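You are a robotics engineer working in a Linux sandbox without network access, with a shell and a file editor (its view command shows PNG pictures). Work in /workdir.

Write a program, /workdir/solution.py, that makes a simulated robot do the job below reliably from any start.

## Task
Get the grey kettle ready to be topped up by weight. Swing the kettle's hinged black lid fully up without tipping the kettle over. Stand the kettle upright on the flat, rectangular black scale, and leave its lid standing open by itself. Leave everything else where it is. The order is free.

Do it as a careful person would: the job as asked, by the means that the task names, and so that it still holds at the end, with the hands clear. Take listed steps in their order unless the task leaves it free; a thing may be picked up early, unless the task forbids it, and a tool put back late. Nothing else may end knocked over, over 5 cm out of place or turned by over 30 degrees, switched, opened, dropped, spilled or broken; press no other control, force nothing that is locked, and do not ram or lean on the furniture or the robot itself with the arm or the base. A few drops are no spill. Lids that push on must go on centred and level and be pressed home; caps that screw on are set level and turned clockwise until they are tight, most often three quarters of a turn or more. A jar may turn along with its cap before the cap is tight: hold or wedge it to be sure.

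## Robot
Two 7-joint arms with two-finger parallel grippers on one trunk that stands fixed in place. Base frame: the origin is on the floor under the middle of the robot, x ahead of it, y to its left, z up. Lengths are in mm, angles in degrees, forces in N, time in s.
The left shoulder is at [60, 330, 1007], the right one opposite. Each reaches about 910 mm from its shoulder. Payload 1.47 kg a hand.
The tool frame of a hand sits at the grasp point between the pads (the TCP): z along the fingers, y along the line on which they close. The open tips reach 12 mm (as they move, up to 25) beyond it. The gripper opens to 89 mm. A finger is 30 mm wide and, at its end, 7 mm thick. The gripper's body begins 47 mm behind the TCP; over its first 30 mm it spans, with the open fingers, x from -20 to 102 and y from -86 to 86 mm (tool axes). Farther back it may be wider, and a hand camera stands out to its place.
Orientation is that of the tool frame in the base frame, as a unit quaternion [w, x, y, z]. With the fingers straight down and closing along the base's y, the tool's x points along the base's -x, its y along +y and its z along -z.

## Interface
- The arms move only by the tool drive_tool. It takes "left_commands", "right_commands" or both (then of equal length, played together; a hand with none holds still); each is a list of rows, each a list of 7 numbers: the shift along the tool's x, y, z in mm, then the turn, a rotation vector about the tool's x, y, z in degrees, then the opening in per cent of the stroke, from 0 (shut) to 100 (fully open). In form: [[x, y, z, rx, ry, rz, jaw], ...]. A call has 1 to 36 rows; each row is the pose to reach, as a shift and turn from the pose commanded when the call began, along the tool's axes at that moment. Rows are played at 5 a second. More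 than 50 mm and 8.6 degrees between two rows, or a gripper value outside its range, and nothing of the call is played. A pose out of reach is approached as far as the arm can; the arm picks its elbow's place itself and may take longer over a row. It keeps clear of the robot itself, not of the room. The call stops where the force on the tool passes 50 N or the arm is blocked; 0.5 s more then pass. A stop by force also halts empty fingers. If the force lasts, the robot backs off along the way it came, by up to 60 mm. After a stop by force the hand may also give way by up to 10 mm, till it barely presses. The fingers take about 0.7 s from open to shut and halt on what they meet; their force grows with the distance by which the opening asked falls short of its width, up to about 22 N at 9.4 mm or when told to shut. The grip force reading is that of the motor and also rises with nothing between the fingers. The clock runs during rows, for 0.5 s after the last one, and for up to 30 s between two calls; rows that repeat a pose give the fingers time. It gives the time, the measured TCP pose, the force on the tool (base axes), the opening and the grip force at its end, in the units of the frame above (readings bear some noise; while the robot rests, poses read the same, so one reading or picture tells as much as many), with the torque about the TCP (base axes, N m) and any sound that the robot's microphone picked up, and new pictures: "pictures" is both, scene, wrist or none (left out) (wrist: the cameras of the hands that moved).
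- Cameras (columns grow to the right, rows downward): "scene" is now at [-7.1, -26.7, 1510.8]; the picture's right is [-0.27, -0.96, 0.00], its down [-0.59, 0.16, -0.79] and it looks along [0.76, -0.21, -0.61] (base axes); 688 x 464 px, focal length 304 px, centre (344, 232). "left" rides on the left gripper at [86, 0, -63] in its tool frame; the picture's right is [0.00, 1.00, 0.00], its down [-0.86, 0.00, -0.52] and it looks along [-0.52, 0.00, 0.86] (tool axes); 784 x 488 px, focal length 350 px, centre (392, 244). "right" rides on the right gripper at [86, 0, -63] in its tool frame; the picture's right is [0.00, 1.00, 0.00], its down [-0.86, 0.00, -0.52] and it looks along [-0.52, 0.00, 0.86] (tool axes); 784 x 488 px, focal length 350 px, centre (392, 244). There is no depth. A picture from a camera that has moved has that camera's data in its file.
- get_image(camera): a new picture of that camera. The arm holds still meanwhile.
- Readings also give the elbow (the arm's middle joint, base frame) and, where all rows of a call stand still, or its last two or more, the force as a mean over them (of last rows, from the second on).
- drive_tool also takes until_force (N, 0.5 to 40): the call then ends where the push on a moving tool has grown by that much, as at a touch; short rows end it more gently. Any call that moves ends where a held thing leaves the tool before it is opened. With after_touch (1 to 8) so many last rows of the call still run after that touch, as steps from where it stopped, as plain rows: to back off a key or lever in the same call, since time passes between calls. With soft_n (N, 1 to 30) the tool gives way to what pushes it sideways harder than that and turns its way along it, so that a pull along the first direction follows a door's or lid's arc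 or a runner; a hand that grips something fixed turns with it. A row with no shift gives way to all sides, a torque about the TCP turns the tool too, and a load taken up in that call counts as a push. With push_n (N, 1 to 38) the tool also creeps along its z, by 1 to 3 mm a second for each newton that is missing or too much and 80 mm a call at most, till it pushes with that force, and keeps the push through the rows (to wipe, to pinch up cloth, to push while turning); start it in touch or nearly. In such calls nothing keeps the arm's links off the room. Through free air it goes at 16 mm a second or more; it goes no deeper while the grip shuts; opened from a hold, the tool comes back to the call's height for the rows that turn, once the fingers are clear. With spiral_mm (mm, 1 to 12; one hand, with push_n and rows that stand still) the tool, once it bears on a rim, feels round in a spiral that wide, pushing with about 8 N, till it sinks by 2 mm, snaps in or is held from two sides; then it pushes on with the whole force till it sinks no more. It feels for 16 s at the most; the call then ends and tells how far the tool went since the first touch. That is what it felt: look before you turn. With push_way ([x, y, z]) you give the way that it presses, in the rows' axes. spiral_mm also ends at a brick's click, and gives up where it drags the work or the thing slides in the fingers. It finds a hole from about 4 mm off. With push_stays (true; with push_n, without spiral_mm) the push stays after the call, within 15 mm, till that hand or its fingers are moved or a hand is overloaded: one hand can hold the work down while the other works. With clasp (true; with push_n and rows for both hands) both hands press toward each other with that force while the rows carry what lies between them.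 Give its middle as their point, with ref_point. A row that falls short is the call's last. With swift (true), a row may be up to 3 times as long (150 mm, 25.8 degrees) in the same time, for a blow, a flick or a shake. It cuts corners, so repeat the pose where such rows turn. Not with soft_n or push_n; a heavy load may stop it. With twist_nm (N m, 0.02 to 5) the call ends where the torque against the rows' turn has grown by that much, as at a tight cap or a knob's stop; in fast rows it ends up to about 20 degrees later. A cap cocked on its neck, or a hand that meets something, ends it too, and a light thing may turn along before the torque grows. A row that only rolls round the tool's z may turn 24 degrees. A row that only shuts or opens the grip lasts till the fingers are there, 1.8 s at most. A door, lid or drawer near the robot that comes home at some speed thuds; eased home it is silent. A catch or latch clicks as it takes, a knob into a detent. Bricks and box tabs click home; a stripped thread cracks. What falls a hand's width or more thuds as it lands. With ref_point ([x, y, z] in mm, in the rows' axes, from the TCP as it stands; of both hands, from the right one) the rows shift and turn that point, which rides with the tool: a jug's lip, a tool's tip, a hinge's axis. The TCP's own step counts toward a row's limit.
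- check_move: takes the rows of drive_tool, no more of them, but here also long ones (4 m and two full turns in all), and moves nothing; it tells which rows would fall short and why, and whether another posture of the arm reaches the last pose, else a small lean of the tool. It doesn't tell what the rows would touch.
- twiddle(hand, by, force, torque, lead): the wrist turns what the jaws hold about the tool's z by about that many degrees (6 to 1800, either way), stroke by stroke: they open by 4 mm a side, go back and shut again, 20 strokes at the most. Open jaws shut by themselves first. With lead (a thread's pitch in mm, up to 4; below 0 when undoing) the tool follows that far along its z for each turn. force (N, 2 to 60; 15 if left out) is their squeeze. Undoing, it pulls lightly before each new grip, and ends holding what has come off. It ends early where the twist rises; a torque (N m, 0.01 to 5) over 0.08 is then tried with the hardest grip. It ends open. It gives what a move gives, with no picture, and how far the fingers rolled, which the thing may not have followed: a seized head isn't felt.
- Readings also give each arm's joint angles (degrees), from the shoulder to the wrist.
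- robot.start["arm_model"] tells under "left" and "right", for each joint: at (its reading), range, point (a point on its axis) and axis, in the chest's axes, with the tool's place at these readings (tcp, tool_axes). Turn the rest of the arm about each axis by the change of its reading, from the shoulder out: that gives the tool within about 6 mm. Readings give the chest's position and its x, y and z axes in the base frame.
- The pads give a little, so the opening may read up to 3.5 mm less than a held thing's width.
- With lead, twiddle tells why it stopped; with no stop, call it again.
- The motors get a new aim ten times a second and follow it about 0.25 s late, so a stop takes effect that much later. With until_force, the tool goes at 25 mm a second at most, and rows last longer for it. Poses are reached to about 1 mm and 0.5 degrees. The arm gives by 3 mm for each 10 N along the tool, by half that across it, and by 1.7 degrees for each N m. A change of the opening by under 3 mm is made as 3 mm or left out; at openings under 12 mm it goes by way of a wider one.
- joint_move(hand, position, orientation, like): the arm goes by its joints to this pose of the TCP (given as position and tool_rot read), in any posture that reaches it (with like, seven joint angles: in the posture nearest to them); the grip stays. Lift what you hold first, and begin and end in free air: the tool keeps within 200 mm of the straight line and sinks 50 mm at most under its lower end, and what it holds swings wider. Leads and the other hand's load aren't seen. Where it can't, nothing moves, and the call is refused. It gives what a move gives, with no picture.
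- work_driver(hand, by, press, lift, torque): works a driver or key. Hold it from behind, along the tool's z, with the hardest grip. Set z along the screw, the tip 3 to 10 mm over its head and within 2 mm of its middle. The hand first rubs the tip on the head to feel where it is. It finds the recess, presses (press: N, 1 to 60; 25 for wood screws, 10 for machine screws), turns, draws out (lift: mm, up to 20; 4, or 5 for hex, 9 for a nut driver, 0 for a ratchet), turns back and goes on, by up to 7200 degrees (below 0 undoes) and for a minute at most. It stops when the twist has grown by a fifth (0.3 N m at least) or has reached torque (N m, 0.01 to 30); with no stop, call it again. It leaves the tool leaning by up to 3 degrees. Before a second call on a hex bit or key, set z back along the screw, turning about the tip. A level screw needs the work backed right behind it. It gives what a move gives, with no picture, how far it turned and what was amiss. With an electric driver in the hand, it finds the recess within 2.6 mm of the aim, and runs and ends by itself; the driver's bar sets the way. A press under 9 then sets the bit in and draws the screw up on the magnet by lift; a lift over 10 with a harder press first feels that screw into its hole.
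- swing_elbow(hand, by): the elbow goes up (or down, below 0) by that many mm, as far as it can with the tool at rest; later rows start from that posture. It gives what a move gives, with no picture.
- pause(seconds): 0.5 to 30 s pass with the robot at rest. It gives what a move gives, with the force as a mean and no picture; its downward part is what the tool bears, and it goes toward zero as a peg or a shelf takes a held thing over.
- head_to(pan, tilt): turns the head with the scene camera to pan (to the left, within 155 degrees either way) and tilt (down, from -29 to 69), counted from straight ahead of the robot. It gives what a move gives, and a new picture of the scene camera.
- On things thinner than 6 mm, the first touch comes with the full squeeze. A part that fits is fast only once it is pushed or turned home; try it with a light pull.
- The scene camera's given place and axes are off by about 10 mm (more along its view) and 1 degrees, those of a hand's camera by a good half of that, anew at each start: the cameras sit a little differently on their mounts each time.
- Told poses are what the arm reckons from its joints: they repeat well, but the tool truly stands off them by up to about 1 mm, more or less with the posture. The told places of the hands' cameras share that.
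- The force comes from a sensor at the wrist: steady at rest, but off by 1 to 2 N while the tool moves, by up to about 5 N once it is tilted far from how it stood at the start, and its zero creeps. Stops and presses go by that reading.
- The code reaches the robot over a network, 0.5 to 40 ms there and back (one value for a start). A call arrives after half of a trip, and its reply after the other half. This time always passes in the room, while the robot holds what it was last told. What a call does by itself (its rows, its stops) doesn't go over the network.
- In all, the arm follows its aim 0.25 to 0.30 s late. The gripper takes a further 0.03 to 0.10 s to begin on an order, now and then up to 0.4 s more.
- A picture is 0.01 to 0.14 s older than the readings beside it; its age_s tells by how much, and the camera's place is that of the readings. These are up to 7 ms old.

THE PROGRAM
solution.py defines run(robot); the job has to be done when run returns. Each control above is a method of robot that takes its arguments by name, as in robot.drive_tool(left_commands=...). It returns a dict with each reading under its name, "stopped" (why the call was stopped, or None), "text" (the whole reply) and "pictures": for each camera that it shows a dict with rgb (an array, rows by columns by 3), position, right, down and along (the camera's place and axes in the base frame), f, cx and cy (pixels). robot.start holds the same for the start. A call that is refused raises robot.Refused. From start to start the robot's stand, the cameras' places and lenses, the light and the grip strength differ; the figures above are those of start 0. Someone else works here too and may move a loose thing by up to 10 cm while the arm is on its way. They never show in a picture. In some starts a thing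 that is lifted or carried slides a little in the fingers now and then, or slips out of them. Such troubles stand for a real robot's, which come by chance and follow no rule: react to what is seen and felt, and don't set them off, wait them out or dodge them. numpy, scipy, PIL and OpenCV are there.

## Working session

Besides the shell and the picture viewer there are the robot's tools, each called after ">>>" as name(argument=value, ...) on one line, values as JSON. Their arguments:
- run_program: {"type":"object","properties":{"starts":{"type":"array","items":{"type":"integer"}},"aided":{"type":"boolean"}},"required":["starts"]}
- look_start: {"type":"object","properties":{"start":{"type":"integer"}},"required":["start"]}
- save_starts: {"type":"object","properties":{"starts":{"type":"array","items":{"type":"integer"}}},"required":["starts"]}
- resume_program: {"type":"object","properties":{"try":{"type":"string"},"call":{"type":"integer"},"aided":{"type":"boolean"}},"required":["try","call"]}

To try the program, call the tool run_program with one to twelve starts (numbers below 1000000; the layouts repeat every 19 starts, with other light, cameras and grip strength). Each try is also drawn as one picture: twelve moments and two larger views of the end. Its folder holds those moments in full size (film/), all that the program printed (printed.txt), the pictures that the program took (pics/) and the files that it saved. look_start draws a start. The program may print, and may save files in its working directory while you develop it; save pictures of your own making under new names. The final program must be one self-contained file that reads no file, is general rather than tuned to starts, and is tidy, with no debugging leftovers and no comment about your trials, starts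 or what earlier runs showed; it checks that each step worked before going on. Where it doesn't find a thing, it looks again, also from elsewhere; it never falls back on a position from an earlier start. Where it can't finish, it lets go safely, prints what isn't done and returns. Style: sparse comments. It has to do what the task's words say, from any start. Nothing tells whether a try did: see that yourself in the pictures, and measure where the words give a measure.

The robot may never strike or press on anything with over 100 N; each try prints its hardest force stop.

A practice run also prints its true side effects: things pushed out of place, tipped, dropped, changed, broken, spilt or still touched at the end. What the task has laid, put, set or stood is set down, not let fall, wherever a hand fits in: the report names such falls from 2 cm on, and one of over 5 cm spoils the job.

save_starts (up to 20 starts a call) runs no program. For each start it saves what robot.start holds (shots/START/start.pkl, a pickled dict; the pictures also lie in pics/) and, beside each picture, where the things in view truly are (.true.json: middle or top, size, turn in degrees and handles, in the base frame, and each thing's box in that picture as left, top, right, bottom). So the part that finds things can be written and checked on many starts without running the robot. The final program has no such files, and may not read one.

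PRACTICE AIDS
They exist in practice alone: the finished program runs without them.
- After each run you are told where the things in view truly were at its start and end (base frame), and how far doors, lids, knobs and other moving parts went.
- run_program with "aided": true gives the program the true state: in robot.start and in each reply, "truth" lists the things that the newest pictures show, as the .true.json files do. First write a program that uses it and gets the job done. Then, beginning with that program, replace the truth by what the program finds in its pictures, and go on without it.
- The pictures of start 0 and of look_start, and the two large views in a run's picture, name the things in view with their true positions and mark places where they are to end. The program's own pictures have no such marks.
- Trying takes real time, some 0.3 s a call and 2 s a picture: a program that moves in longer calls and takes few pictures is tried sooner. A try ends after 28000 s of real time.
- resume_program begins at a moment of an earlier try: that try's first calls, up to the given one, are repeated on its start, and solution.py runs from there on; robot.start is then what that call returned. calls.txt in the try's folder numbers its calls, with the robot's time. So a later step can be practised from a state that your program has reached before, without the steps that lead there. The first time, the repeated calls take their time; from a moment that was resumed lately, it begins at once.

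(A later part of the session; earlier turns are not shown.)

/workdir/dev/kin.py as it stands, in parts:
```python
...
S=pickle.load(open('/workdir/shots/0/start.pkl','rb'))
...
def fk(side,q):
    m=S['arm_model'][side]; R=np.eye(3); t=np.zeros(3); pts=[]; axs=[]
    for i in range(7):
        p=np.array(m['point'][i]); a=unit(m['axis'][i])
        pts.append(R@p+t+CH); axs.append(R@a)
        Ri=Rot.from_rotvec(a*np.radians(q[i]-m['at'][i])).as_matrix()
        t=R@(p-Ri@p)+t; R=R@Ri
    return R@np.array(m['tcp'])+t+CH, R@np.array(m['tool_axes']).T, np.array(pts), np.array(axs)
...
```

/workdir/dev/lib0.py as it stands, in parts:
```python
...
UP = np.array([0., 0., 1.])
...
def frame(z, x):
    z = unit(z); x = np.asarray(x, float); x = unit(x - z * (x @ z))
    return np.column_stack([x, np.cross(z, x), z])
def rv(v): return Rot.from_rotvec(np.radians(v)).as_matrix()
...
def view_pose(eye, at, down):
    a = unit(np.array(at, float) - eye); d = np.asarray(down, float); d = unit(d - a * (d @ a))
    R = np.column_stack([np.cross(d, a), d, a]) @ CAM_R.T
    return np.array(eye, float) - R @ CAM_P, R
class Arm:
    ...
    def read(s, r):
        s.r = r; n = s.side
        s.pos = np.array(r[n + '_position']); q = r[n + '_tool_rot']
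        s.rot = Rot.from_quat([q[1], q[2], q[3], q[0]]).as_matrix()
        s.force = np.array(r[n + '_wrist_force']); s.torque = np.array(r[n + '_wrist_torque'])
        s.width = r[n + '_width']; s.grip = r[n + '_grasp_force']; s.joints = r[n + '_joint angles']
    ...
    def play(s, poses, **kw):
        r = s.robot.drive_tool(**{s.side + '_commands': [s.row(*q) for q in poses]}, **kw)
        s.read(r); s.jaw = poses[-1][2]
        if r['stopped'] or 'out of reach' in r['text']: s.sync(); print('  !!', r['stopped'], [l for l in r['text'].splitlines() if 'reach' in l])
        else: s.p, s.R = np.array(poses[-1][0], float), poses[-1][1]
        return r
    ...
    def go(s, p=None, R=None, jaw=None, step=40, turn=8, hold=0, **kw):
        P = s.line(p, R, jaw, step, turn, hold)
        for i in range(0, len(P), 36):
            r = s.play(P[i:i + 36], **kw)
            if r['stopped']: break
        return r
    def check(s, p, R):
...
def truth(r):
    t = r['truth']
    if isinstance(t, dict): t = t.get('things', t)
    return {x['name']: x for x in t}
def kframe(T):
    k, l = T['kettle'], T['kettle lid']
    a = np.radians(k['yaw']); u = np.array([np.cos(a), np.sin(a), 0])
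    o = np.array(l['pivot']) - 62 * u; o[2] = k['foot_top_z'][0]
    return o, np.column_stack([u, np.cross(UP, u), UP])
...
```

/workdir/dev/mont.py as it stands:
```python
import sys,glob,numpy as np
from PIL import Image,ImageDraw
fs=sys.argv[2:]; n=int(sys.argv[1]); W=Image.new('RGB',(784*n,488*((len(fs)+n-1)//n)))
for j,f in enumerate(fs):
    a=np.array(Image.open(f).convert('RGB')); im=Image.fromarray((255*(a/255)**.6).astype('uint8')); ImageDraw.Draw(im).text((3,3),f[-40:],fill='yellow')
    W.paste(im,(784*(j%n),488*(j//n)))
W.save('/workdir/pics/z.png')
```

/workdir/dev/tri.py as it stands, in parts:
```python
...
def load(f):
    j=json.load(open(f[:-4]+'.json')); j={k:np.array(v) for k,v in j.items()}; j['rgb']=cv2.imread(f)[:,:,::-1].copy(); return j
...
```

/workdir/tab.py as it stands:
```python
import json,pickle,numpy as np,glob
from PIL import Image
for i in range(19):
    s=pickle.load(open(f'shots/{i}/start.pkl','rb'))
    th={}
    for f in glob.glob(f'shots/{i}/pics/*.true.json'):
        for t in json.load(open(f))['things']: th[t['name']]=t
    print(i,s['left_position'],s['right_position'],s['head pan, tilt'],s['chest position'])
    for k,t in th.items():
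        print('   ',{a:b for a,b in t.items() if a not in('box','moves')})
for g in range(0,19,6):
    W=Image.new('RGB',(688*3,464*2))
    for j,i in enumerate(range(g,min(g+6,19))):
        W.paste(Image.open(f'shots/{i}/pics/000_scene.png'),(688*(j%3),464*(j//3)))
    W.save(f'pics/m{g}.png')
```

View /workdir/pics/z.png

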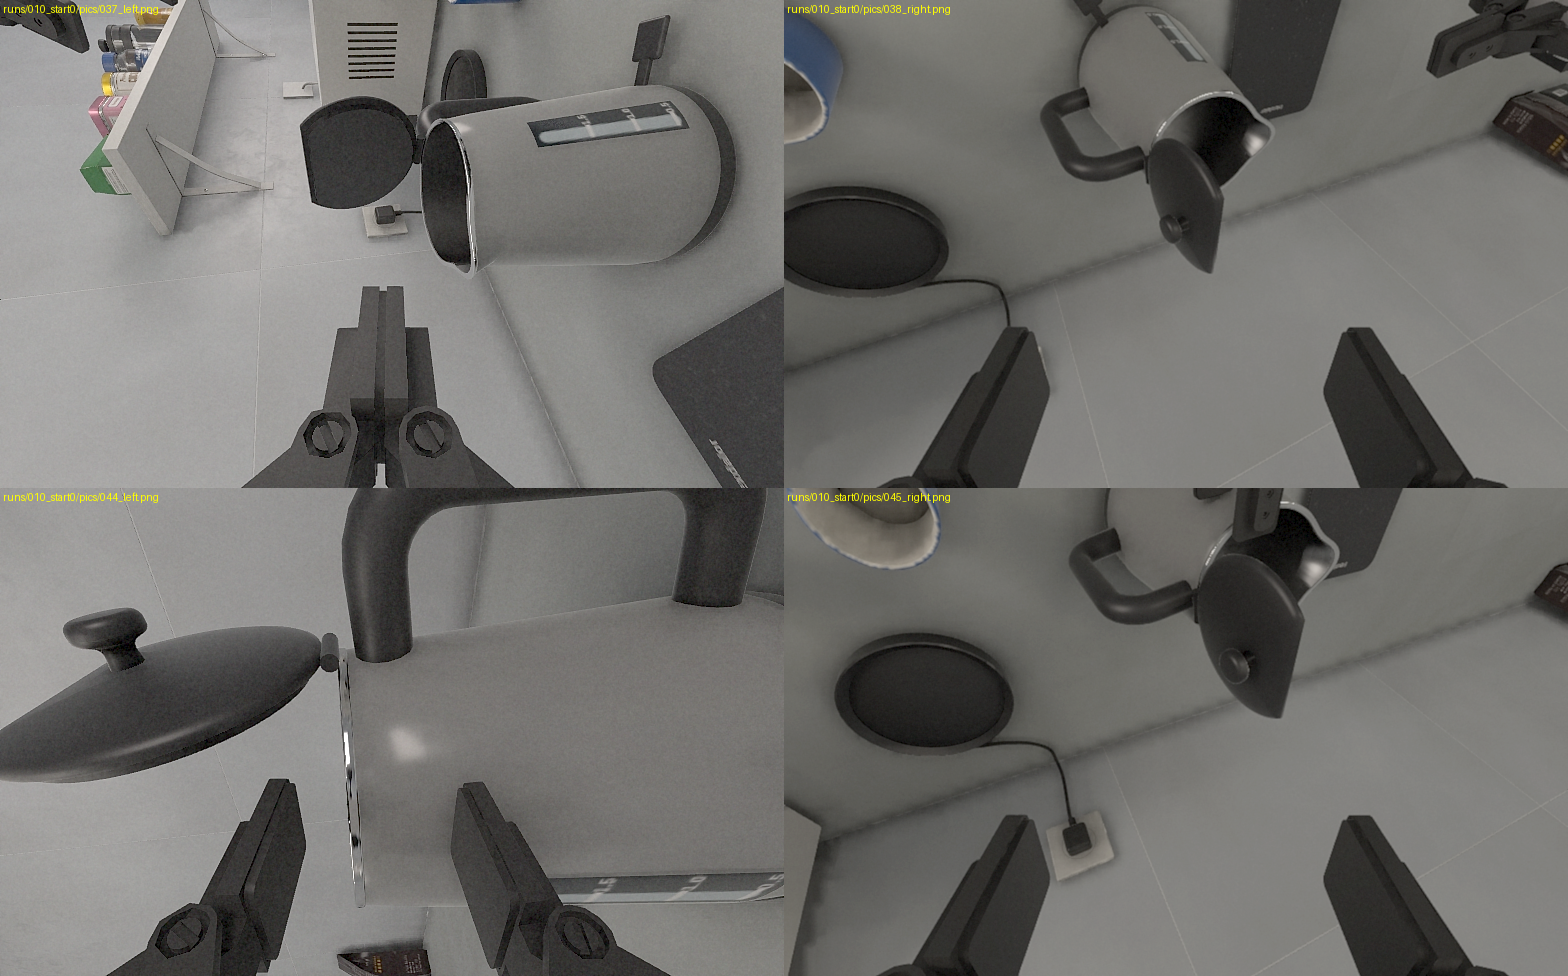

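```bash
cd /workdir; cat > dev/e8.py <<'EOF'
def mean(A):
    r = A.robot.pause(seconds=.5); A.read(r); return A.force.copy()
LOG = []
def run(robot):
    L, A = Arm(robot, 'left'), Arm(robot, 'right')
    T = truth(robot.start)
    last = [None]
    def look(tag, *cams):
        for c in cams:
            r = robot.get_image(camera=c); T.update(truth(r))
            LOG.append(dict(tag=tag, cam=c, r=r, arms={a.side: (a.pos, a.rot, a.width, a.joints) for a in (L, A)}))
        k, l, s = T['kettle'], T['kettle lid'], T['kitchen scale pan']
        st = (k['centre'], k['yaw'], k['tilt'], k['foot_top_z'][0], round(l['now']), s['top'], s['yaw'])
        if st != last[0]: print(tag, *st)
        last[0] = st
        return kframe(T)
    def follow(tag, stages):
        for _ in range(4):
            o, K = kframe(T); trail = []
            for i, (moves, cams) in enumerate(stages):
                for arm, p, R, jaw in moves:
                    trail.append((arm, arm.p.copy(), arm.R.copy()))
                    arm.go(o + K @ p, K @ R, jaw=jaw, step=30, hold=1)
                o2, K2 = look(tag + str(i), *cams)
                d = np.linalg.norm(o2 - o) + 100 * np.linalg.norm(K2[:, 0] - K[:, 0])
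                if d > 8:
                    for arm, p, R in trail[:len(stages[0][0]) - 1:-1]: arm.go(p, R, step=30)
                    break
            else:
                return o2, K2
    try: job(robot, L, A, T, look, follow)
    finally:
        LOG.append(dict(tag='start', cam='all', r=robot.start))
        pickle.dump(LOG, open('log.pkl', 'wb'))
def job(robot, L, A, T, look, follow):
    az, pit = np.radians(20), np.radians(12)
    RLk = frame([np.cos(az) * np.cos(pit), np.sin(az) * np.cos(pit), -np.sin(pit)], [np.sin(az), -np.cos(az), 0])
    RRk = frame([0, .5, -.866], [0, -1, 0]); gk = np.array([-14, 0, 225]) - RRk @ [5, 0, 16]
    B = ('left', 'right')
    o, K = follow('lid', [([(L, [-200, -70, 330], RLk, 0), (A, [10, -110, 380], RRk, 55)], B),
                          ([(L, [-130, -25, 250], RLk, 0), (A, gk - RRk[:, 2] * 70, RRk, 55)], B),
                          ([(L, [-80, -5, 228], RLk, 0)], ('right',))])
    f0 = mean(L)
    L.go(o + K @ [-80, -5, 200], step=3, until_force=4); z = ((L.pos - o) @ K)[2]
    L.go(L.p - UP * 10, step=3, hold=2); print('press', round(z, 1), mean(L) - f0)
    o, K = look('pressed', 'right')
    g, R0 = o + K @ gk, K @ RRk
    A.go(g, R0, hold=1, step=15); fa = mean(A)
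    A.go(jaw=0, hold=1); w = A.width
    piv = o + K @ [62, 0, 199]; a0 = 0; F = []; E = []
    for a1 in (4, 12, 45, 76, 82):
        P = []
        for a in np.linspace(a0, a1, int((a1 - a0) / 4) + 2)[1:]:
            Q = rv(K[:, 1] * a); P.append((piv + Q @ (g - piv), Q @ R0, 0))
        r = A.play(P + P[-1:] * 2); a0 = a1; L.read(r); F.append(np.linalg.norm(A.force - fa)); E.append(r['right_elbow'])
    print('knob', w, A.width, np.array(F), np.array(A.joints).round(), 'elbow', np.array(E[-2:]).round().ravel())
    A.go(jaw=55, hold=1); A.go(A.p - A.R[:, 2] * 45)
    look('open', 'right')
    L.go(L.p + UP * 30, step=8); L.go(o + K @ [-170, -100, 280])
    A.go(A.p + UP * 100)
    p, R = view_pose(np.array([130., -200, 500]), [-90, 0, 100], [0, 1, 0])
    A.go(o + K @ p, K @ R, jaw=100)
    o, K = look('free', 'left', 'right')
    RHk = rv([0, 0, 5]) @ rv([-8, 0, 0]) @ frame([0, 1, 0], [1, 0, 0]); hk = np.array([86, 0, 180]) - RHk[:, 2] * 3
    o, K = follow('grip', [([(L, [-40, -190, 260], rv([0, 0, -30]) @ RHk, 60)], B),
                           ([(L, [80, -140, 205], rv([0, 0, -10]) @ RHk, 60)], B),
                           ([(L, hk - RHk[:, 2] * 60, RHk, 60)], B)])
    j0 = np.array(L.joints).round()
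    g, R0 = o + K @ hk, K @ RHk
    f0 = mean(L); t0 = L.torque.copy()
    def ft(tag): f = mean(L) - f0; print('  ', tag, f @ K, ((L.torque - t0) @ K * 1000).round(), L.width)
    L.go(g, R0, step=15, hold=1)
    L.go(jaw=0, hold=1); ft('shut')
    look('shut', 'left')
    Q = rv(K[:, 1] * 3)
    L.go(g + UP * 12, Q @ R0, step=4, hold=1)
    L.go(g + UP * 30, step=6, hold=1); ft('up'); look('up', 'right', 'left', 'scene')
    d = np.array(T['kitchen scale pan']['top']) - o; d[2] = 0
    L.go(g + UP * 30 + d / 2, step=20, hold=1); ft('half'); look('half', 'right')
    d = np.array(T['kitchen scale pan']['top']) - o; d[2] = 0
    L.go(g + UP * 30 + d, step=20, hold=1); ft('over'); o2, _ = look('over', 'right', 'left', 'scene'); j1 = np.array(L.joints).round()
    L.go(g + UP * 19 + d, R0, step=3, hold=1); ft('down')
    L.go(jaw=60, hold=1); L.go(L.p - L.R[:, 2] * 90, step=20); print(j0, j1)
    look('out', 'right', 'left')
    L.go(L.p + K @ [-60, -70, 100], rv([0, 0, -20]) @ L.R)
    look('end', 'right', 'left', 'scene')
EOF
sed -i "s/print('  !!', r\['stopped'\], \[l for l in r\['text'\].splitlines() if 'reach' in l\])/'as was asked' in r['text'] or print('  !!', s.side, r['stopped'], [l[:150] for l in r['text'].splitlines() if 'reach' in l])/" dev/lib0.py
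python3 - <<'EOF'
s=open('/workdir/dev/lib0.py').read()
s=s.replace("            if r['stopped']: break\n","            if r['stopped'] or 'out of reach' in r['text']: break\n")
open('/workdir/dev/lib0.py','w').write(s)
EOF
cat dev/lib0.py dev/e8.py > solution.py; python3 -c "import ast;ast.parse(open('solution.py').read())"; python3 tab.py | head -60
```

```text
0 [374.1, 117.2, 1201.4] [337.8, -197.1, 1229.2] [-15.7, 37.5] [0.1, 0.1, 1006.9]
    {'name': 'kettle lid', 'centre': [639.0, -139.0, 972.0], 'handles': [[640.0, -123.0, 995.0]], 'axis': [1.0, -0.09, 0.0], 'pivot': [634.0, -197.0, 972.0], 'now': -0.0, 'shut_open': [0.0, 82.0]}
    {'name': 'kettle', 'centre': [636.0, -167.0, 871.0], 'size': [219.0, 156.0, 196.0], 'yaw': -95.0, 'tilt': 0, 'foot_top_z': [773.0, 969.0], 'handles': [[628.0, -260.0, 886.0]]}
    {'name': 'kitchen scale pan', 'top': [675.0, 82.0, 791.0], 'size': [146.0, 140.0], 'yaw': -95.0}
1 [365.0, 141.6, 1198.3] [349.0, -177.4, 1247.2] [-6.1, 48.7] [0.1, 0.1, 1007.0]
    {'name': 'kettle lid', 'centre': [576.0, -69.0, 972.0], 'handles': [[577.0, -53.0, 995.0]], 'axis': [1.0, -0.07, 0.0], 'pivot': [572.0, -127.0, 972.0], 'now': -0.0, 'shut_open': [0.0, 82.0]}
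    {'name': 'kettle', 'centre': [574.0, -97.0, 871.0], 'size': [219.0, 156.0, 196.0], 'yaw': -94.0, 'tilt': 0, 'foot_top_z': [773.0, 969.0], 'handles': [[567.0, -190.0, 886.0]]}
    {'name': 'kitchen scale pan', 'top': [609.0, 153.0, 791.0], 'size': [146.0, 140.0], 'yaw': -94.0}
    {'name': 'kitchen scale tare button', 'centre': [502.0, 105.0, 792.0], 'handles': [[502.0, 105.0, 794.0]], 'axis': [0.0, 0.0, -1.0], 'now': -0.0, 'shut_open': [0.0, 2.0]}
2 [311.5, 74.7, 1237.6] [333.4, -206.2, 1257.2] [-23.5, 55.5] [-0.1, -0.0, 1006.9]
    {'name': 'kettle lid', 'centre': [603.0, -151.0, 972.0], 'handles': [[604.0, -135.0, 995.0]], 'axis': [1.0, -0.06, 0.0], 'pivot': [599.0, -209.0, 972.0], 'now': -0.0, 'shut_open': [0.0, 82.0]}
    {'name': 'kettle', 'centre': [601.0, -179.0, 871.0], 'size': [219.0, 156.0, 196.0], 'yaw': -93.0, 'tilt': 0, 'foot_top_z': [773.0, 969.0], 'handles': [[595.0, -272.0, 886.0]]}
    {'name': 'kitchen scale pan', 'top': [634.0, 71.0, 791.0], 'size': [146.0, 140.0], 'yaw': -93.0}
3 [376.8, 104.7, 1188.9] [323.3, -220.7, 1228.6] [-13.8, 39.9] [0.0, -0.1, 1006.9]
    {'name': 'kettle lid', 'centre': [588.0, -126.0, 972.0], 'handles': [[589.0, -110.0, 995.0]], 'axis': [0.99, -0.11, 0.0], 'pivot': [582.0, -184.0, 972.0], 'now': -0.0, 'shut_open': [0.0, 82.0]}
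    {'name': 'kettle', 'centre': [585.0, -154.0, 871.0], 'size': [219.0, 156.0, 196.0], 'yaw': -96.0, 'tilt': 0, 'foot_top_z': [773.0, 969.0], 'handles': [[575.0, -247.0, 886.0]]}
    {'name': 'kitchen scale pan', 'top': [629.0, 94.0, 791.0], 'size': [146.0, 140.0], 'yaw': -96.0}
    {'name': 'kitchen scale tare button', 'centre': [520.0, 50.0, 792.0], 'handles': [[520.0, 50.0, 794.0]], 'axis': [0.0, 0.0, -1.0], 'now': -0.0, 'shut_open': [0.0, 2.0]}
4 [362.1, 150.2, 1259.6] [332.7, -205.8, 1279.5] [-14.9, 37.6] [0.0, 0.1, 1006.9]
    {'name': 'kettle lid', 'centre': [644.0, -88.0, 972.0], 'handles': [[644.0, -72.0, 995.0]], 'axis': [1.0, 0.0, 0.0], 'pivot': [644.0, -146.0, 972.0], 'now': -0.0, 'shut_open': [0.0, 82.0]}
    {'name': 'kettle', 'centre': [644.0, -116.0, 871.0], 'size': [219.0, 156.0, 196.0], 'yaw': -90.0, 'tilt': 0, 'foot_top_z': [773.0, 969.0], 'handles': [[644.0, -210.0, 886.0]]}
    {'name': 'kitchen scale pan', 'top': [661.0, 135.0, 791.0], 'size': [146.0, 140.0], 'yaw': -90.0}
5 [380.9, 91.8, 1215.9] [285.5, -146.1, 1281.8] [-4.2, 35.3] [0.0, -0.1, 1007.1]
    {'name': 'kettle lid', 'centre': [603.0, -96.0, 972.0], 'handles': [[604.0, -80.0, 995.0]], 'axis': [1.0, -0.1, 0.0], 'pivot': [597.0, -154.0, 972.0], 'now': -0.0, 'shut_open': [0.0, 82.0]}
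    {'name': 'kettle', 'centre': [600.0, -124.0, 871.0], 'size': [219.0, 156.0, 196.0], 'yaw': -96.0, 'tilt': 0, 'foot_top_z': [773.0, 969.0], 'handles': [[590.0, -217.0, 886.0]]}
    {'name': 'kitchen scale pan', 'top': [642.0, 124.0, 791.0], 'size': [146.0, 140.0], 'yaw': -96.0}
6 [301.8, 107.8, 1270.1] [339.9, -194.4, 1217.5] [12.0, 49.7] [-0.0, 0.1, 1007.2]
    {'name': 'kettle lid', 'centre': [609.0, -105.0, 972.0], 'handles': [[609.0, -89.0, 995.0]], 'axis': [1.0, 0.0, 0.0], 'pivot': [609.0, -163.0, 972.0], 'now': -0.0, 'shut_open': [0.0, 82.0]}
    {'name': 'kettle', 'centre': [609.0, -133.0, 871.0], 'size': [219.0, 156.0, 196.0], 'yaw': -90.0, 'tilt': 0, 'foot_top_z': [773.0, 969.0], 'handles': [[609.0, -227.0, 886.0]]}
    {'name': 'kitchen scale pan', 'top': [626.0, 118.0, 791.0], 'size': [146.0, 140.0], 'yaw': -90.0}
7 [366.7, 137.6, 1220.6] [357.7, -158.7, 1247.1] [5.8, 40.2] [0.1, -0.1, 1006.9]
    {'name': 'kettle lid', 'centre': [610.0, -96.0, 972.0], 'handles': [[610.0, -80.0, 995.0]], 'axis': [1.0, -0.08, 0.0], 'pivot': [605.0, -154.0, 972.0], 'now': -0.0, 'shut_open': [0.0, 82.0]}
    {'name': 'kettle', 'centre': [607.0, -124.0, 871.0], 'size': [219.0, 156.0, 196.0], 'yaw': -94.0, 'tilt': 0, 'foot_top_z': [773.0, 969.0], 'handles': [[600.0, -217.0, 886.0]]}
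    {'name': 'kitchen scale pan', 'top': [644.0, 125.0, 791.0], 'size': [146.0, 140.0], 'yaw': -94.0}
8 [307.7, 90.7, 1261.6] [363.3, -147.0, 1213.2] [-0.1, 35.7] [-0.2, 0.0, 1006.9]
    {'name': 'kettle lid', 'centre': [651.0, -71.0, 972.0], 'handles': [[650.0, -55.0, 995.0]], 'axis': [1.0, 0.03, 0.0], 'pivot': [653.0, -129.0, 972.0], 'now': -0.0, 'shut_open': [0.0, 82.0]}
    {'name': 'kettle', 'centre': [652.0, -99.0, 871.0], 'size': [219.0, 156.0, 196.0], 'yaw': -88.0, 'tilt': 0, 'foot_top_z': [773.0, 969.0], 'handles': [[655.0, -193.0, 886.0]]}
    {'name': 'kitchen scale pan', 'top': [661.0, 153.0, 791.0], 'size': [146.0, 140.0], 'yaw': -88.0}
9 [363.8, 145.7, 1192.7] [305.3, -97.0, 1269.2] [10.2, 43.9] [0.1, -0.1, 1007.0]
    {'name': 'kettle lid', 'centre': [617.0, -14.0, 972.0], 'handles': [[615.0, 2.0, 995.0]], 'axis': [1.0, 0.05, 0.0], 'pivot': [619.0, -72.0, 972.0], 'now': -0.0, 'shut_open': [0.0, 82.0]}
    {'name': 'kettle', 'centre': [618.0, -42.0, 871.0], 'size': [219.0, 156.0, 196.0], 'yaw': -87.0, 'tilt': 0, 'foot_top_z': [773.0, 969.0], 'handles': [[622.0, -135.0, 886.0]]}
    {'name': 'kitchen scale pan', 'top': [623.0, 210.0, 791.0], 'size': [146.0, 140.0], 'yaw': -87.0}
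    {'name': 'kitchen scale tare button', 'centre': [522.0, 150.0, 792.0], 'handles': [[522.0, 150.0, 794.0]], 'axis': [0.0, 0.0, -1.0], 'now': -0.0, 'shut_open': [0.0, 2.0]}
10 [298.0, 117.2, 1268.0] [349.7, -176.5, 1215.9] [-15.9, 51.4] [0.1, 0.0, 1006.9]
    {'name': 'kettle lid', 'centre': [613.0, -87.0, 972.0], 'handles': [[612.0, -71.0, 995.0]], 'axis': [1.0, 0.06, 0.0], 'pivot': [616.0, -145.0, 972.0], 'now': -0.0, 'shut_open': [0.0, 82.0]}
    {'name': 'kettle', 'centre': [614.0, -115.0, 871.0], 'size': [219.0, 156.0, 196.0], 'yaw': -87.0, 'tilt': 0, 'foot_top_z': [773.0, 969.0], 'handles': [[620.0, -209.0, 886.0]]}
    {'name': 'kitchen scale pan', 'top': [618.0, 137.0, 791.0], 'size': [146.0, 140.0], 'yaw': -87.0}
11 [383.8, 77.3, 1160.6] [322.9, -221.7, 1221.7] [11.8, 49.3] [-0.1, -0.1, 1007.1]
    {'name': 'kettle lid', 'centre': [593.0, -106.0, 972.0], 'handles': [[592.0, -89.0, 995.0]], 'axis': [1.0, -0.02, 0.0], 'pivot': [591.0, -164.0, 972.0], 'now': -0.0, 'shut_open': [0.0, 82.0]}
    {'name': 'kettle', 'centre': [591.0, -134.0, 871.0], 'size': [219.0, 156.0, 196.0], 'yaw': -91.0, 'tilt': 0, 'foot_top_z': [773.0, 969.0], 'handles': [[589.0, -227.0, 886.0]]}
    {'name': 'kitchen scale pan', 'top': [615.0, 117.0, 791.0], 'size': [146.0, 140.0], 'yaw': -91.0}
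    {'name': 'kitchen scale tare button', 'centre': [510.0, 65.0, 792.0], 'handles': [[510.0, 65.0, 794.0]], 'axis': [0.0, 0.0, -1.0], 'now': -0.0, 'shut_open': [0.0, 2.0]}
    {'name': 'kitchen scale', 'centre': [597.0, 118.0, 782.0], 'size': [170.0, 220.0, 18.0], 'yaw': -91.0, 'tilt': 0, 'foot_top_z': [773.0, 791.0]}
    {'name': 'kettle switch', 'centre': [494.0, -155.0, 795.0], 'handles': [[490.0, -158.0, 799.0]], 'axis': [0.48, -0.88, 0.0], 'pivot': [529.0, -137.0, 795.0], 'now': -0.0, 'shut_open': [0.0, 14.0]}
12 [349.2, 177.2, 1231.7] [353.9, -168.0, 1214.9] [4.6, 50.9] [-0.0, -0.0, 1007.1]
    {'name': 'kettle lid', 'centre': [651.0, -23.0, 972.0], 'handles': [[649.0, -7.0, 995.0]], 'axis': [1.0, 0.07, 0.0], 'pivot': [654.0, -81.0, 972.0], 'now': -0.0, 'shut_open': [0.0, 82.0]}
    {'name': 'kettle', 'centre': [652.0, -51.0, 871.0], 'size': [219.0, 156.0, 196.0], 'yaw': -86.0, 'tilt': 0, 'foot_top_z': [773.0, 969.0], 'handles': [[658.0, -145.0, 886.0]]}
    {'name': 'kitchen scale pan', 'top': [653.0, 201.0, 791.0], 'size': [146.0, 140.0], 'yaw': -86.0}
13 [377.3, 104.8, 1189.7] [345.9, -183.0, 1225.6] [-0.8, 43.0] [-0.2, -0.1, 1007.0]
    {'name': 'kettle lid', 'centre': [581.0, -59.0, 972.0], 'handles': [[581.0, -42.0, 995.0]], 'axis': [1.0, -0.02, 0.0], 'pivot': [579.0, -117.0, 972.0], 'now': -0.0, 'shut_open': [0.0, 82.0]}
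```

>>> run_program(starts=[0,1,2,3], aided=true)

```text
start 0: the program ran to its end; ended at 69 s after 70 calls; force stops 0; side effects: none; picture: runs/011_start0/film.png
truly, at the start (base frame, mm): kettle lid middle [639.0, -139.0, 972.0], turned to -0.0 degrees (shut 0.0, open 82.0); kettle middle [636.0, -167.0, 871.0], turned -95.0 degrees; kitchen scale pan top [675.0, 82.0, 791.0], turned -95.0 degrees
truly, at the end (base frame, mm): kettle lid middle [635.0, -189.0, 1029.0], turned to 82.0 degrees (shut 0.0, open 82.0); kettle middle [636.0, -167.0, 871.0], turned -95.0 degrees; kitchen scale pan top [675.0, 82.0, 791.0], turned -95.0 degrees; kitchen scale tare button middle [567.0, 36.0, 792.0], slid to -0.0 (shut 0.0, open 2.0); kitchen scale middle [657.0, 83.0, 782.0], turned -95.0 degrees; kettle switch middle [538.0, -183.0, 795.0], turned to 0.0 degrees (shut 0.0, open 14.0)
truly, parts that move: kettle lid turns from 0 (shut) to 82 (open) degrees: -0 at the start, -0 to 82 on the way, 82 at the end; kitchen scale tare button slides from 0 (shut) to 2 (open) mm: -0 at the start, -0 to -0 on the way, -0 at the end; kettle switch turns from 0 (shut) to 14 (open) degrees: -0 at the start, -0 to -0 on the way, 0 at the end
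lid0 [636.0, -167.0, 871.0] -95.0 0 773.0 0 [675.0, 82.0, 791.0] -95.0
press 211.9 [-0.8  0.9 12.6]
knob 23.9 23.9 [4.6 4.9 4.7 6.  7.4] [ -82.   82.   92.  132.  -29.    6. -148.] elbow [ 155. -600. 1091.  153. -609. 1053.]
open [636.0, -167.0, 871.0] -95.0 0 773.0 82 [675.0, 82.0, 791.0] -95.0
  !! left None ['left hand out of reach, approached as far as the arm can: row 1 (row 1: joint 1 at its end (1 is at the shoulder); short by 29.0 mm and 4.0 degrees)']
  !! left None ['left hand out of reach, approached as far as the arm can: row 1 (row 1: joint 1 at its end (1 is at the shoulder); short by 28.0 mm and 4.0 degrees)']
  !! left None ['left hand out of reach, approached as far as the arm can: row 1 (row 1: joint 1 at its end (1 is at the shoulder); short by 14.0 mm and 2.0 degrees)']
   shut [-0.1  0.1  0.3] [-43.  36. -30.] 0.0
  !! left None ['left hand out of reach, approached as far as the arm can: row 1 (row 1: joint 1 at its end (1 is at the shoulder); short by 3.0 mm and 0.0 degrees)']
  !! left None ['left hand out of reach, approached as far as the arm can: row 1 (row 1: joint 1 at its end (1 is at the shoulder); short by 3.0 mm and 0.0 degrees)']
   up [0.2 0.  0. ] [10.  1. 30.] 0.0
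  !! left None ['left hand out of reach, approached as far as the arm can: row 9 (row 9: joint 1, 7 at its end (1 is at the shoulder); short by 20.0 mm and 0.0 degrees']
   half [-0.1  0.1 -0.2] [ 20.   2. -20.] 0.0
   over [ 0.1  0.3 -0.1] [ 20.   2. -10.] 0.0
  !! left None ['left hand out of reach, approached as far as the arm can: row 4 (row 4: joint 1, 7 at its end (1 is at the shoulder); short by 3.0 mm and 8.0 degrees)']
   down [ 0.6 -0.  -0.3] [ 42. -16.  10.] 0.0
[ 175.  -64.  -93.  132.   27.  -91. -160.] [ 159.  -66. -106.  117.   10.  -59. -156.]

start 1: the program ran to its end; ended at 63 s after 70 calls; force stops 0; side effects: none; picture: runs/011_start1/film.png
truly, at the start (base frame, mm): kettle lid middle [576.0, -69.0, 972.0], turned to -0.0 degrees (shut 0.0, open 82.0); kettle middle [574.0, -97.0, 871.0], turned -94.0 degrees; kitchen scale pan top [609.0, 153.0, 791.0], turned -94.0 degrees; kitchen scale tare button middle [502.0, 105.0, 792.0], slid to -0.0 (shut 0.0, open 2.0)
truly, at the end (base frame, mm): kettle lid middle [586.0, -120.0, 1029.0], turned to 81.8 degrees (shut 0.0, open 82.0); kettle middle [589.0, -98.0, 871.0], turned -100.0 degrees; kitchen scale pan top [609.0, 153.0, 791.0], turned -94.0 degrees; kitchen scale tare button middle [502.0, 105.0, 792.0], slid to -0.0 (shut 0.0, open 2.0); kitchen scale middle [591.0, 154.0, 782.0], turned -94.0 degrees; kettle switch middle [490.0, -105.0, 795.0], turned to 0.0 degrees (shut 0.0, open 14.0)
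truly, parts that move: kettle lid turns from 0 (shut) to 82 (open) degrees: -0 at the start, -0 to 82 on the way, 81.8 at the end; kitchen scale tare button slides from 0 (shut) to 2 (open) mm: -0 at the start, -0 to -0 on the way, -0 at the end; kettle switch turns from 0 (shut) to 14 (open) degrees: -0 at the start, -0 to -0 on the way, 0 at the end
lid0 [574.0, -97.0, 871.0] -94.0 0 773.0 0 [609.0, 153.0, 791.0] -94.0
press 212.0 [-1.3  0.6 14.5]
knob 24.1 24.1 [7.5 4.8 4.2 9.3 9. ] [  99.  -73.  -80.  146.   11.   -9. -176.] elbow [ 149. -579. 1144.  153. -597. 1102.]
open [574.0, -97.0, 871.0] -94.0 0 773.0 82 [609.0, 153.0, 791.0] -94.0
  !! left None ['left hand out of reach, approached as far as the arm can: row 1 (row 1: joint 1, 6 at its end (1 is at the shoulder); short by 11.0 mm and 2.0 degrees']
  !! left None ['left hand out of reach, approached as far as the arm can: row 1 (row 1: joint 1, 6 at its end (1 is at the shoulder); short by 24.0 mm and 4.0 degrees']
  !! left None ['left hand out of reach, approached as far as the arm can: row 1 (row 1: joint 1, 6 at its end (1 is at the shoulder); short by 12.0 mm and 2.0 degrees']
   shut [ 0.2 -0.3 -0.1] [20.  1. 40.] 0.0
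  !! left None ['left hand out of reach, approached as far as the arm can: row 2 (row 2: joint 1, 6 at its end (1 is at the shoulder); short by 5.0 mm and 1.0 degrees)']
  !! left None ['left hand out of reach, approached as far as the arm can: row 5 (row 5: joint 1, 6 at its end (1 is at the shoulder); short by 7.0 mm and 0.0 degrees)']
   up [ 0.2 -0.2 -0.1] [20.  1. 30.] 0.0
   half [-0.7 -3.8  9.5] [-387.   93.    0.] 0.0
half [589.0, -102.0, 871.0] -100.0 0 773.0 82 [609.0, 153.0, 791.0] -94.0
   over [ 0.2 -0.2  0. ] [-1. 10. 30.] 0.0
over [589.0, -98.0, 871.0] -100.0 0 773.0 82 [609.0, 153.0, 791.0] -94.0
   down [ 0.4 -0.1  0.6] [-81.   4. -50.] 0.0
  !! left None ['left hand out of reach, approached as far as the arm can: row 2 (row 2: joint 1, 6 at its end (1 is at the shoulder); short by 19.0 mm and 0.0 degrees']
[ 176.  -44.  -98.  146.   40.  -95. -138.] [ 150.  -52. -110.  137.   10.  -67. -141.]

start 2: the program ran to its end; ended at 72 s after 70 calls; force stops 0; side effects: none; picture: runs/011_start2/film.png
truly, at the start (base frame, mm): kettle lid middle [603.0, -151.0, 972.0], turned to -0.0 degrees (shut 0.0, open 82.0); kettle middle [601.0, -179.0, 871.0], turned -93.0 degrees; kitchen scale pan top [634.0, 71.0, 791.0], turned -93.0 degrees
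truly, at the end (base frame, mm): kettle lid middle [633.0, 15.0, 1047.0], turned to 81.9 degrees (shut 0.0, open 82.0); kettle middle [633.0, 37.0, 889.0], turned -93.0 degrees; kettle switch middle [535.0, 18.0, 813.0], turned to 0.0 degrees (shut 0.0, open 14.0); kitchen scale tare button middle [527.0, 22.0, 792.0], slid to -0.0 (shut 0.0, open 2.0); kitchen scale middle [616.0, 72.0, 782.0], turned -93.0 degrees
truly, parts that move: kettle lid turns from 0 (shut) to 82 (open) degrees: -0 at the start, -0 to 81.9 on the way, 81.9 at the end; kitchen scale tare button slides from 0 (shut) to 2 (open) mm: -0 at the start, -0 to -0 on the way, -0 at the end; kettle switch turns from 0 (shut) to 14 (open) degrees: -0 at the start, -0 to -0 on the way, 0 at the end; top cutlery unit drawer slides from 0 (shut) to 437 (open) mm: 0 at the start, 0 to 0 on the way, 0 at the end
lid0 [601.0, -179.0, 871.0] -93.0 0 773.0 0 [634.0, 71.0, 791.0] -93.0
press 212.1 [-1.3  1.1 13.1]
knob 24.2 24.2 [ 3.4  4.3  4.8  9.7 10.1] [  91.  -82.  -85.  138.  -22.    9. -155.] elbow [ 118. -609. 1095.  117. -619. 1051.]
open [602.0, -180.0, 871.0] -93.0 0 773.0 82 [634.0, 71.0, 791.0] -93.0
   shut [-0.6 -0.3 -3.5] [ -13. -131.   30.] 25.7
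shut [603.0, -181.0, 872.0] -93.0 1 773.0 82 [634.0, 71.0, 791.0] -93.0
   up [-0.   0.1 -9. ] [  -2. -541.    0.] 25.7
up [602.0, -177.0, 904.0] -93.0 2 802.0 82 [634.0, 71.0, 791.0] -93.0
   half [ 0.4 -0.1 -9.1] [  18. -530.   50.] 25.7
half [618.0, -67.0, 904.0] -93.0 2 802.0 82 [634.0, 71.0, 791.0] -93.0
   over [ 0.1  0.  -9. ] [  -1. -551.   10.] 25.7
over [633.0, 42.0, 904.0] -93.0 2 802.0 82 [634.0, 71.0, 791.0] -93.0
   down [ 0.1  0.1 -9. ] [  -3. -511.   10.] 25.7
[ 93.  53. -44.  82. -70.  46.  34.] [  96.   39.  -64.  111. -107.   27.   61.]
out [633.0, 37.0, 889.0] -93.0 0 791.0 82 [634.0, 71.0, 791.0] -93.0

start 3: the program ran to its end; ended at 72 s after 70 calls; force stops 0; side effects: none; picture: runs/011_start3/film.png
truly, at the start (base frame, mm): kettle lid middle [588.0, -126.0, 972.0], turned to -0.0 degrees (shut 0.0, open 82.0); kettle middle [585.0, -154.0, 871.0], turned -96.0 degrees; kitchen scale pan top [629.0, 94.0, 791.0], turned -96.0 degrees; kitchen scale tare button middle [520.0, 50.0, 792.0], slid to -0.0 (shut 0.0, open 2.0)
truly, at the end (base frame, mm): kettle lid middle [623.0, 38.0, 1047.0], turned to 81.8 degrees (shut 0.0, open 82.0); kettle middle [624.0, 60.0, 889.0], turned -96.0 degrees; kettle switch middle [526.0, 45.0, 813.0], turned to 0.0 degrees (shut 0.0, open 14.0); kitchen scale tare button middle [520.0, 50.0, 792.0], slid to -0.0 (shut 0.0, open 2.0); kitchen scale middle [611.0, 96.0, 782.0], turned -96.0 degrees
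truly, parts that move: kettle lid turns from 0 (shut) to 82 (open) degrees: -0 at the start, -0 to 82 on the way, 81.8 at the end; kitchen scale tare button slides from 0 (shut) to 2 (open) mm: -0 at the start, -0 to -0 on the way, -0 at the end; kettle switch turns from 0 (shut) to 14 (open) degrees: -0 at the start, -0 to -0 on the way, 0 at the end; top cutlery unit drawer slides from 0 (shut) to 437 (open) mm: 0 at the start, 0 to 0 on the way, 0 at the end
lid0 [585.0, -154.0, 871.0] -96.0 0 773.0 0 [629.0, 94.0, 791.0] -96.0
press 211.9 [-1.2  1.1 13.4]
knob 24.1 24.1 [9.1 4.6 4.5 6.9 6.9] [  91.  -76.  -84.  145.   -9.   -2. -162.] elbow [ 115. -598. 1124.  115. -612. 1086.]
open [585.0, -155.0, 871.0] -96.0 0 773.0 82 [629.0, 94.0, 791.0] -96.0
   shut [-0.5 -0.1 -5.1] [  8. 212.   0.] 26.1
shut [585.0, -156.0, 872.0] -96.0 1 773.0 82 [629.0, 94.0, 791.0] -96.0
   up [ 0.1 -0.1 -8.7] [ -53. -549.   10.] 26.1
up [585.0, -153.0, 903.0] -96.0 1 803.0 82 [629.0, 94.0, 791.0] -96.0
   half [ 0.  -0.1 -8.9] [ -13. -544.  -10.] 26.1
half [604.0, -45.0, 903.0] -95.0 1 803.0 82 [629.0, 94.0, 791.0] -96.0
   over [ 0.1 -0.1 -8.9] [ -13. -544.   20.] 26.1
over [625.0, 64.0, 903.0] -95.0 1 803.0 82 [629.0, 94.0, 791.0] -96.0
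   down [ 0.1  0.1 -5.7] [ -6. -41. -20.] 26.1
[100.  47. -49.  95. -77.  42.  41.] [  99.   36.  -68.  116. -118.   27.   70.]
out [624.0, 60.0, 889.0] -96.0 0 791.0 82 [629.0, 94.0, 791.0] -96.0
```

```bash
cd /workdir; cat > /tmp/a.py <<'EOF'
import sys; sys.path.insert(0,'/workdir/dev')
from kin import *
print(S['arm_model']['left']['range'], S['arm_model']['right']['range'])
for st in (0,3):
  for e in pickle.load(open(f'/workdir/runs/011_start{st}/log.pkl','rb')):
    if e['cam']=='right':
        for s in ('left','right'):
            q=e['arms'][s][3]; p,R,pts,ax=fk(s,q); print(e['tag'],s[0],np.round(q).astype(int),pts[3].round(),pts[5].round(),end=' | ')
        print()
EOF
python3 /tmp/a.py; ls runs/011_start3/pics/*.png | xargs -n1 basename | tr '\n' ' '; python3 dev/mont.py 3 $(ls runs/011_start3/pics/*.png | head -15); python3 -c "
from PIL import Image
im=Image.open('/workdir/pics/z.png'); im.resize((im.width*2//3,im.height*2//3)).save('/workdir/pics/z.png')"
```

```text
[[-175.0, 175.0], [-116.0, 118.0], [-175.0, 175.0], [-3.0, 181.0], [-175.0, 175.0], [-95.0, 178.0], [-175.0, 175.0]] [[-175.0, 175.0], [-116.0, 118.0], [-175.0, 175.0], [-3.0, 181.0], [-175.0, 175.0], [-95.0, 178.0], [-175.0, 175.0]]
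lid0 l [ 113  -59  -81  123   22   18 -175] [ 205.  535. 1166.] [ 451.  285. 1148.] | lid0 r [  65  -15  -30  110  -30   62 -132] [  69. -372. 1301.] [ 357. -175. 1341.] | 
lid1 l [ 133  -73  -92  116   -5    8 -162] [ 289.  501. 1090.] [ 492.  216. 1053.] | lid1 r [  62    1  -37  108  -20   46 -139] [ 111. -302. 1299.] [ 426. -152. 1260.] | 
lid2 l [ 143  -77  -96  108  -14    6 -156] [ 321.  460. 1066.] [ 510.  167. 1022.] | lid2 r [  62    1  -37  108  -20   46 -139] [ 111. -302. 1299.] [ 426. -152. 1260.] | 
pressed l [ 143  -81  -97  108  -21    5 -154] [ 324.  462. 1045.] [ 511.  168. 1000.] | pressed r [  62    1  -37  108  -20   46 -139] [ 111. -302. 1299.] [ 426. -152. 1260.] | 
open l [ 143  -81  -97  108  -21    5 -154] [ 324.  462. 1045.] [ 511.  168. 1000.] | open r [ -90   85   95  136  -29   11 -148] [ 111. -622. 1037.] [ 406. -432. 1044.] | 
free l [ 117  -74  -86  132  -21    8 -146] [ 234.  557. 1089.] [ 430.  267. 1063.] | free r [ -66   44  110   79  -17   99 -139] [ 183. -485. 1230.] [ 468. -382. 1406.] | 
grip0 l [ 175  -64  -93  132   27  -91 -161] [ 329.  300. 1131.] [ 205.  -17. 1043.] | grip0 r [ -66   44  110   79  -17   99 -139] [ 183. -485. 1230.] [ 468. -382. 1406.] | 
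grip1 l [ 175  -64  -93  132   27  -91 -160] [ 329.  300. 1131.] [ 205.  -17. 1043.] | grip1 r [ -66   44  110   79  -17   99 -139] [ 183. -485. 1230.] [ 468. -382. 1406.] | 
grip2 l [ 175  -64  -93  132   27  -91 -160] [ 329.  300. 1131.] [ 205.  -17. 1043.] | grip2 r [ -66   44  110   79  -17   99 -139] [ 183. -485. 1230.] [ 468. -382. 1406.] | 
up l [ 175  -66  -93  131   26  -91 -162] [ 331.  300. 1126.] [ 210.  -19. 1043.] | up r [ -66   44  110   79  -17   99 -139] [ 183. -485. 1230.] [ 468. -382. 1406.] | 
half l [ 175  -80  -94  107   14  -71 -175] [ 353.  302. 1053.] [ 359.  -48. 1022.] | half r [ -66   44  110   79  -17   99 -139] [ 183. -485. 1230.] [ 468. -382. 1406.] | 
over l [ 159  -66 -106  117   10  -59 -156] [ 335.  379. 1111.] [414.  60. 989.] | over r [ -66   44  110   79  -17   99 -139] [ 183. -485. 1230.] [ 468. -382. 1406.] | 
out l [ 175  -67 -106  118   26  -95 -155] [ 338.  305. 1111.] [320. -25. 991.] | out r [ -66   44  110   79  -17   99 -139] [ 183. -485. 1230.] [ 468. -382. 1406.] | 
end l [ 126  -42  -74  151   31  -64 -145] [ 210.  448. 1235.] [ 259.  137. 1080.] | end r [ -66   44  110   79  -17   99 -139] [ 183. -485. 1230.] [ 468. -382. 1406.] | 
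lid0 l [ 104  -60  -75  132   24   18 -176] [ 168.  556. 1167.] [ 408.  301. 1148.] | lid0 r [  70  -23  -28  115  -35   68 -123] [  59. -405. 1295.] [ 313. -168. 1347.] | 
lid1 l [ 125  -73  -90  127   -4    6 -163] [ 265.  528. 1095.] [ 448.  231. 1052.] | lid1 r [  69   -8  -37  115  -30   50 -127] [  90. -338. 1303.] [ 383. -148. 1266.] | 
lid2 l [ 136  -76  -95  120  -18    2 -153] [ 303.  489. 1073.] [ 467.  183. 1019.] | lid2 r [  69   -8  -37  115  -30   50 -127] [  90. -338. 1303.] [ 383. -148. 1266.] | 
pressed l [ 137  -79  -96  120  -19    1 -155] [ 306.  490. 1058.] [ 466.  183. 1000.] | pressed r [  69   -8  -37  115  -30   50 -127] [  90. -338. 1303.] [ 383. -148. 1266.] | 
open l [ 137  -79  -96  120  -19    1 -155] [ 306.  489. 1058.] [ 466.  182. 1001.] | open r [  81  -80  -82  148  -18    5 -155] [  65. -622. 1065.] [ 347. -413. 1053.] | 
free l [ 108  -74  -83  142  -19    7 -147] [ 197.  580. 1092.] [ 385.  285. 1064.] | free r [  98  -40  -60   92   -9   94 -139] [ 128. -493. 1247.] [ 414. -366. 1405.] | 
grip0 l [ 143  -89  -78  154 -161   88   -4] [ 325.  464. 1024.] [ 232.  128. 1061.] | grip0 r [  98  -40  -60   92   -9   94 -139] [ 128. -493. 1247.] [ 414. -366. 1405.] | 
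grip1 l [117  35 -57 113 -92  40  52] [  13.  139. 1230.] [ 218.  -99. 1072.] | grip1 r [  98  -40  -60   92   -9   94 -139] [ 128. -493. 1247.] [ 414. -366. 1405.] | 
grip2 l [100  47 -49  95 -77  42  41] [  56.   88. 1180.] [ 281. -146. 1046.] | grip2 r [  98  -40  -60   92   -9   94 -139] [ 128. -493. 1247.] [ 414. -366. 1405.] | 
up l [ 92  50 -49  86 -75  37  34] [  91.   81. 1167.] [ 339. -144. 1061.] | up r [  98  -40  -60   92   -9   94 -139] [ 128. -493. 1247.] [ 414. -366. 1405.] | 
half l [ 98  43 -60 104 -93  29  51] [  75.  107. 1204.] [ 361.  -53. 1078.] | half r [  98  -40  -60   92   -9   94 -139] [ 128. -493. 1247.] [ 414. -366. 1405.] | 
over l [  99   36  -68  116 -118   27   70] [  78.  135. 1231.] [ 382.   31. 1089.] | over r [  98  -40  -60   92   -9   94 -139] [ 128. -493. 1247.] [ 414. -366. 1405.] | 
out l [ 124   25  -80  132 -112   38   66] [  29.  190. 1268.] [ 294.   45. 1089.] | out r [  98  -40  -60   92   -9   94 -139] [ 128. -493. 1247.] [ 414. -366. 1405.] | 
end l [ 176   35 -142  145 -166   17   98] [ -73.  288. 1270.] [ 242.  151. 1194.] | end r [  98  -40  -60   92   -9   94 -139] [ 128. -493. 1247.] [ 414. -366. 1405.] | 
000_left.png 000_right.png 000_scene.png 004_left.png 005_right.png 008_left.png 009_right.png 011_right.png 018_right.png 031_right.png 038_left.png 039_right.png 041_left.png 042_right.png 045_left.png 046_right.png 048_left.png 049_right.png 055_left.png 060_right.png 061_left.png 062_scene.png 065_right.png 069_right.png 070_left.png 071_scene.png 077_right.png 078_left.png 080_right.png 081_left.png 082_scene.png 
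```

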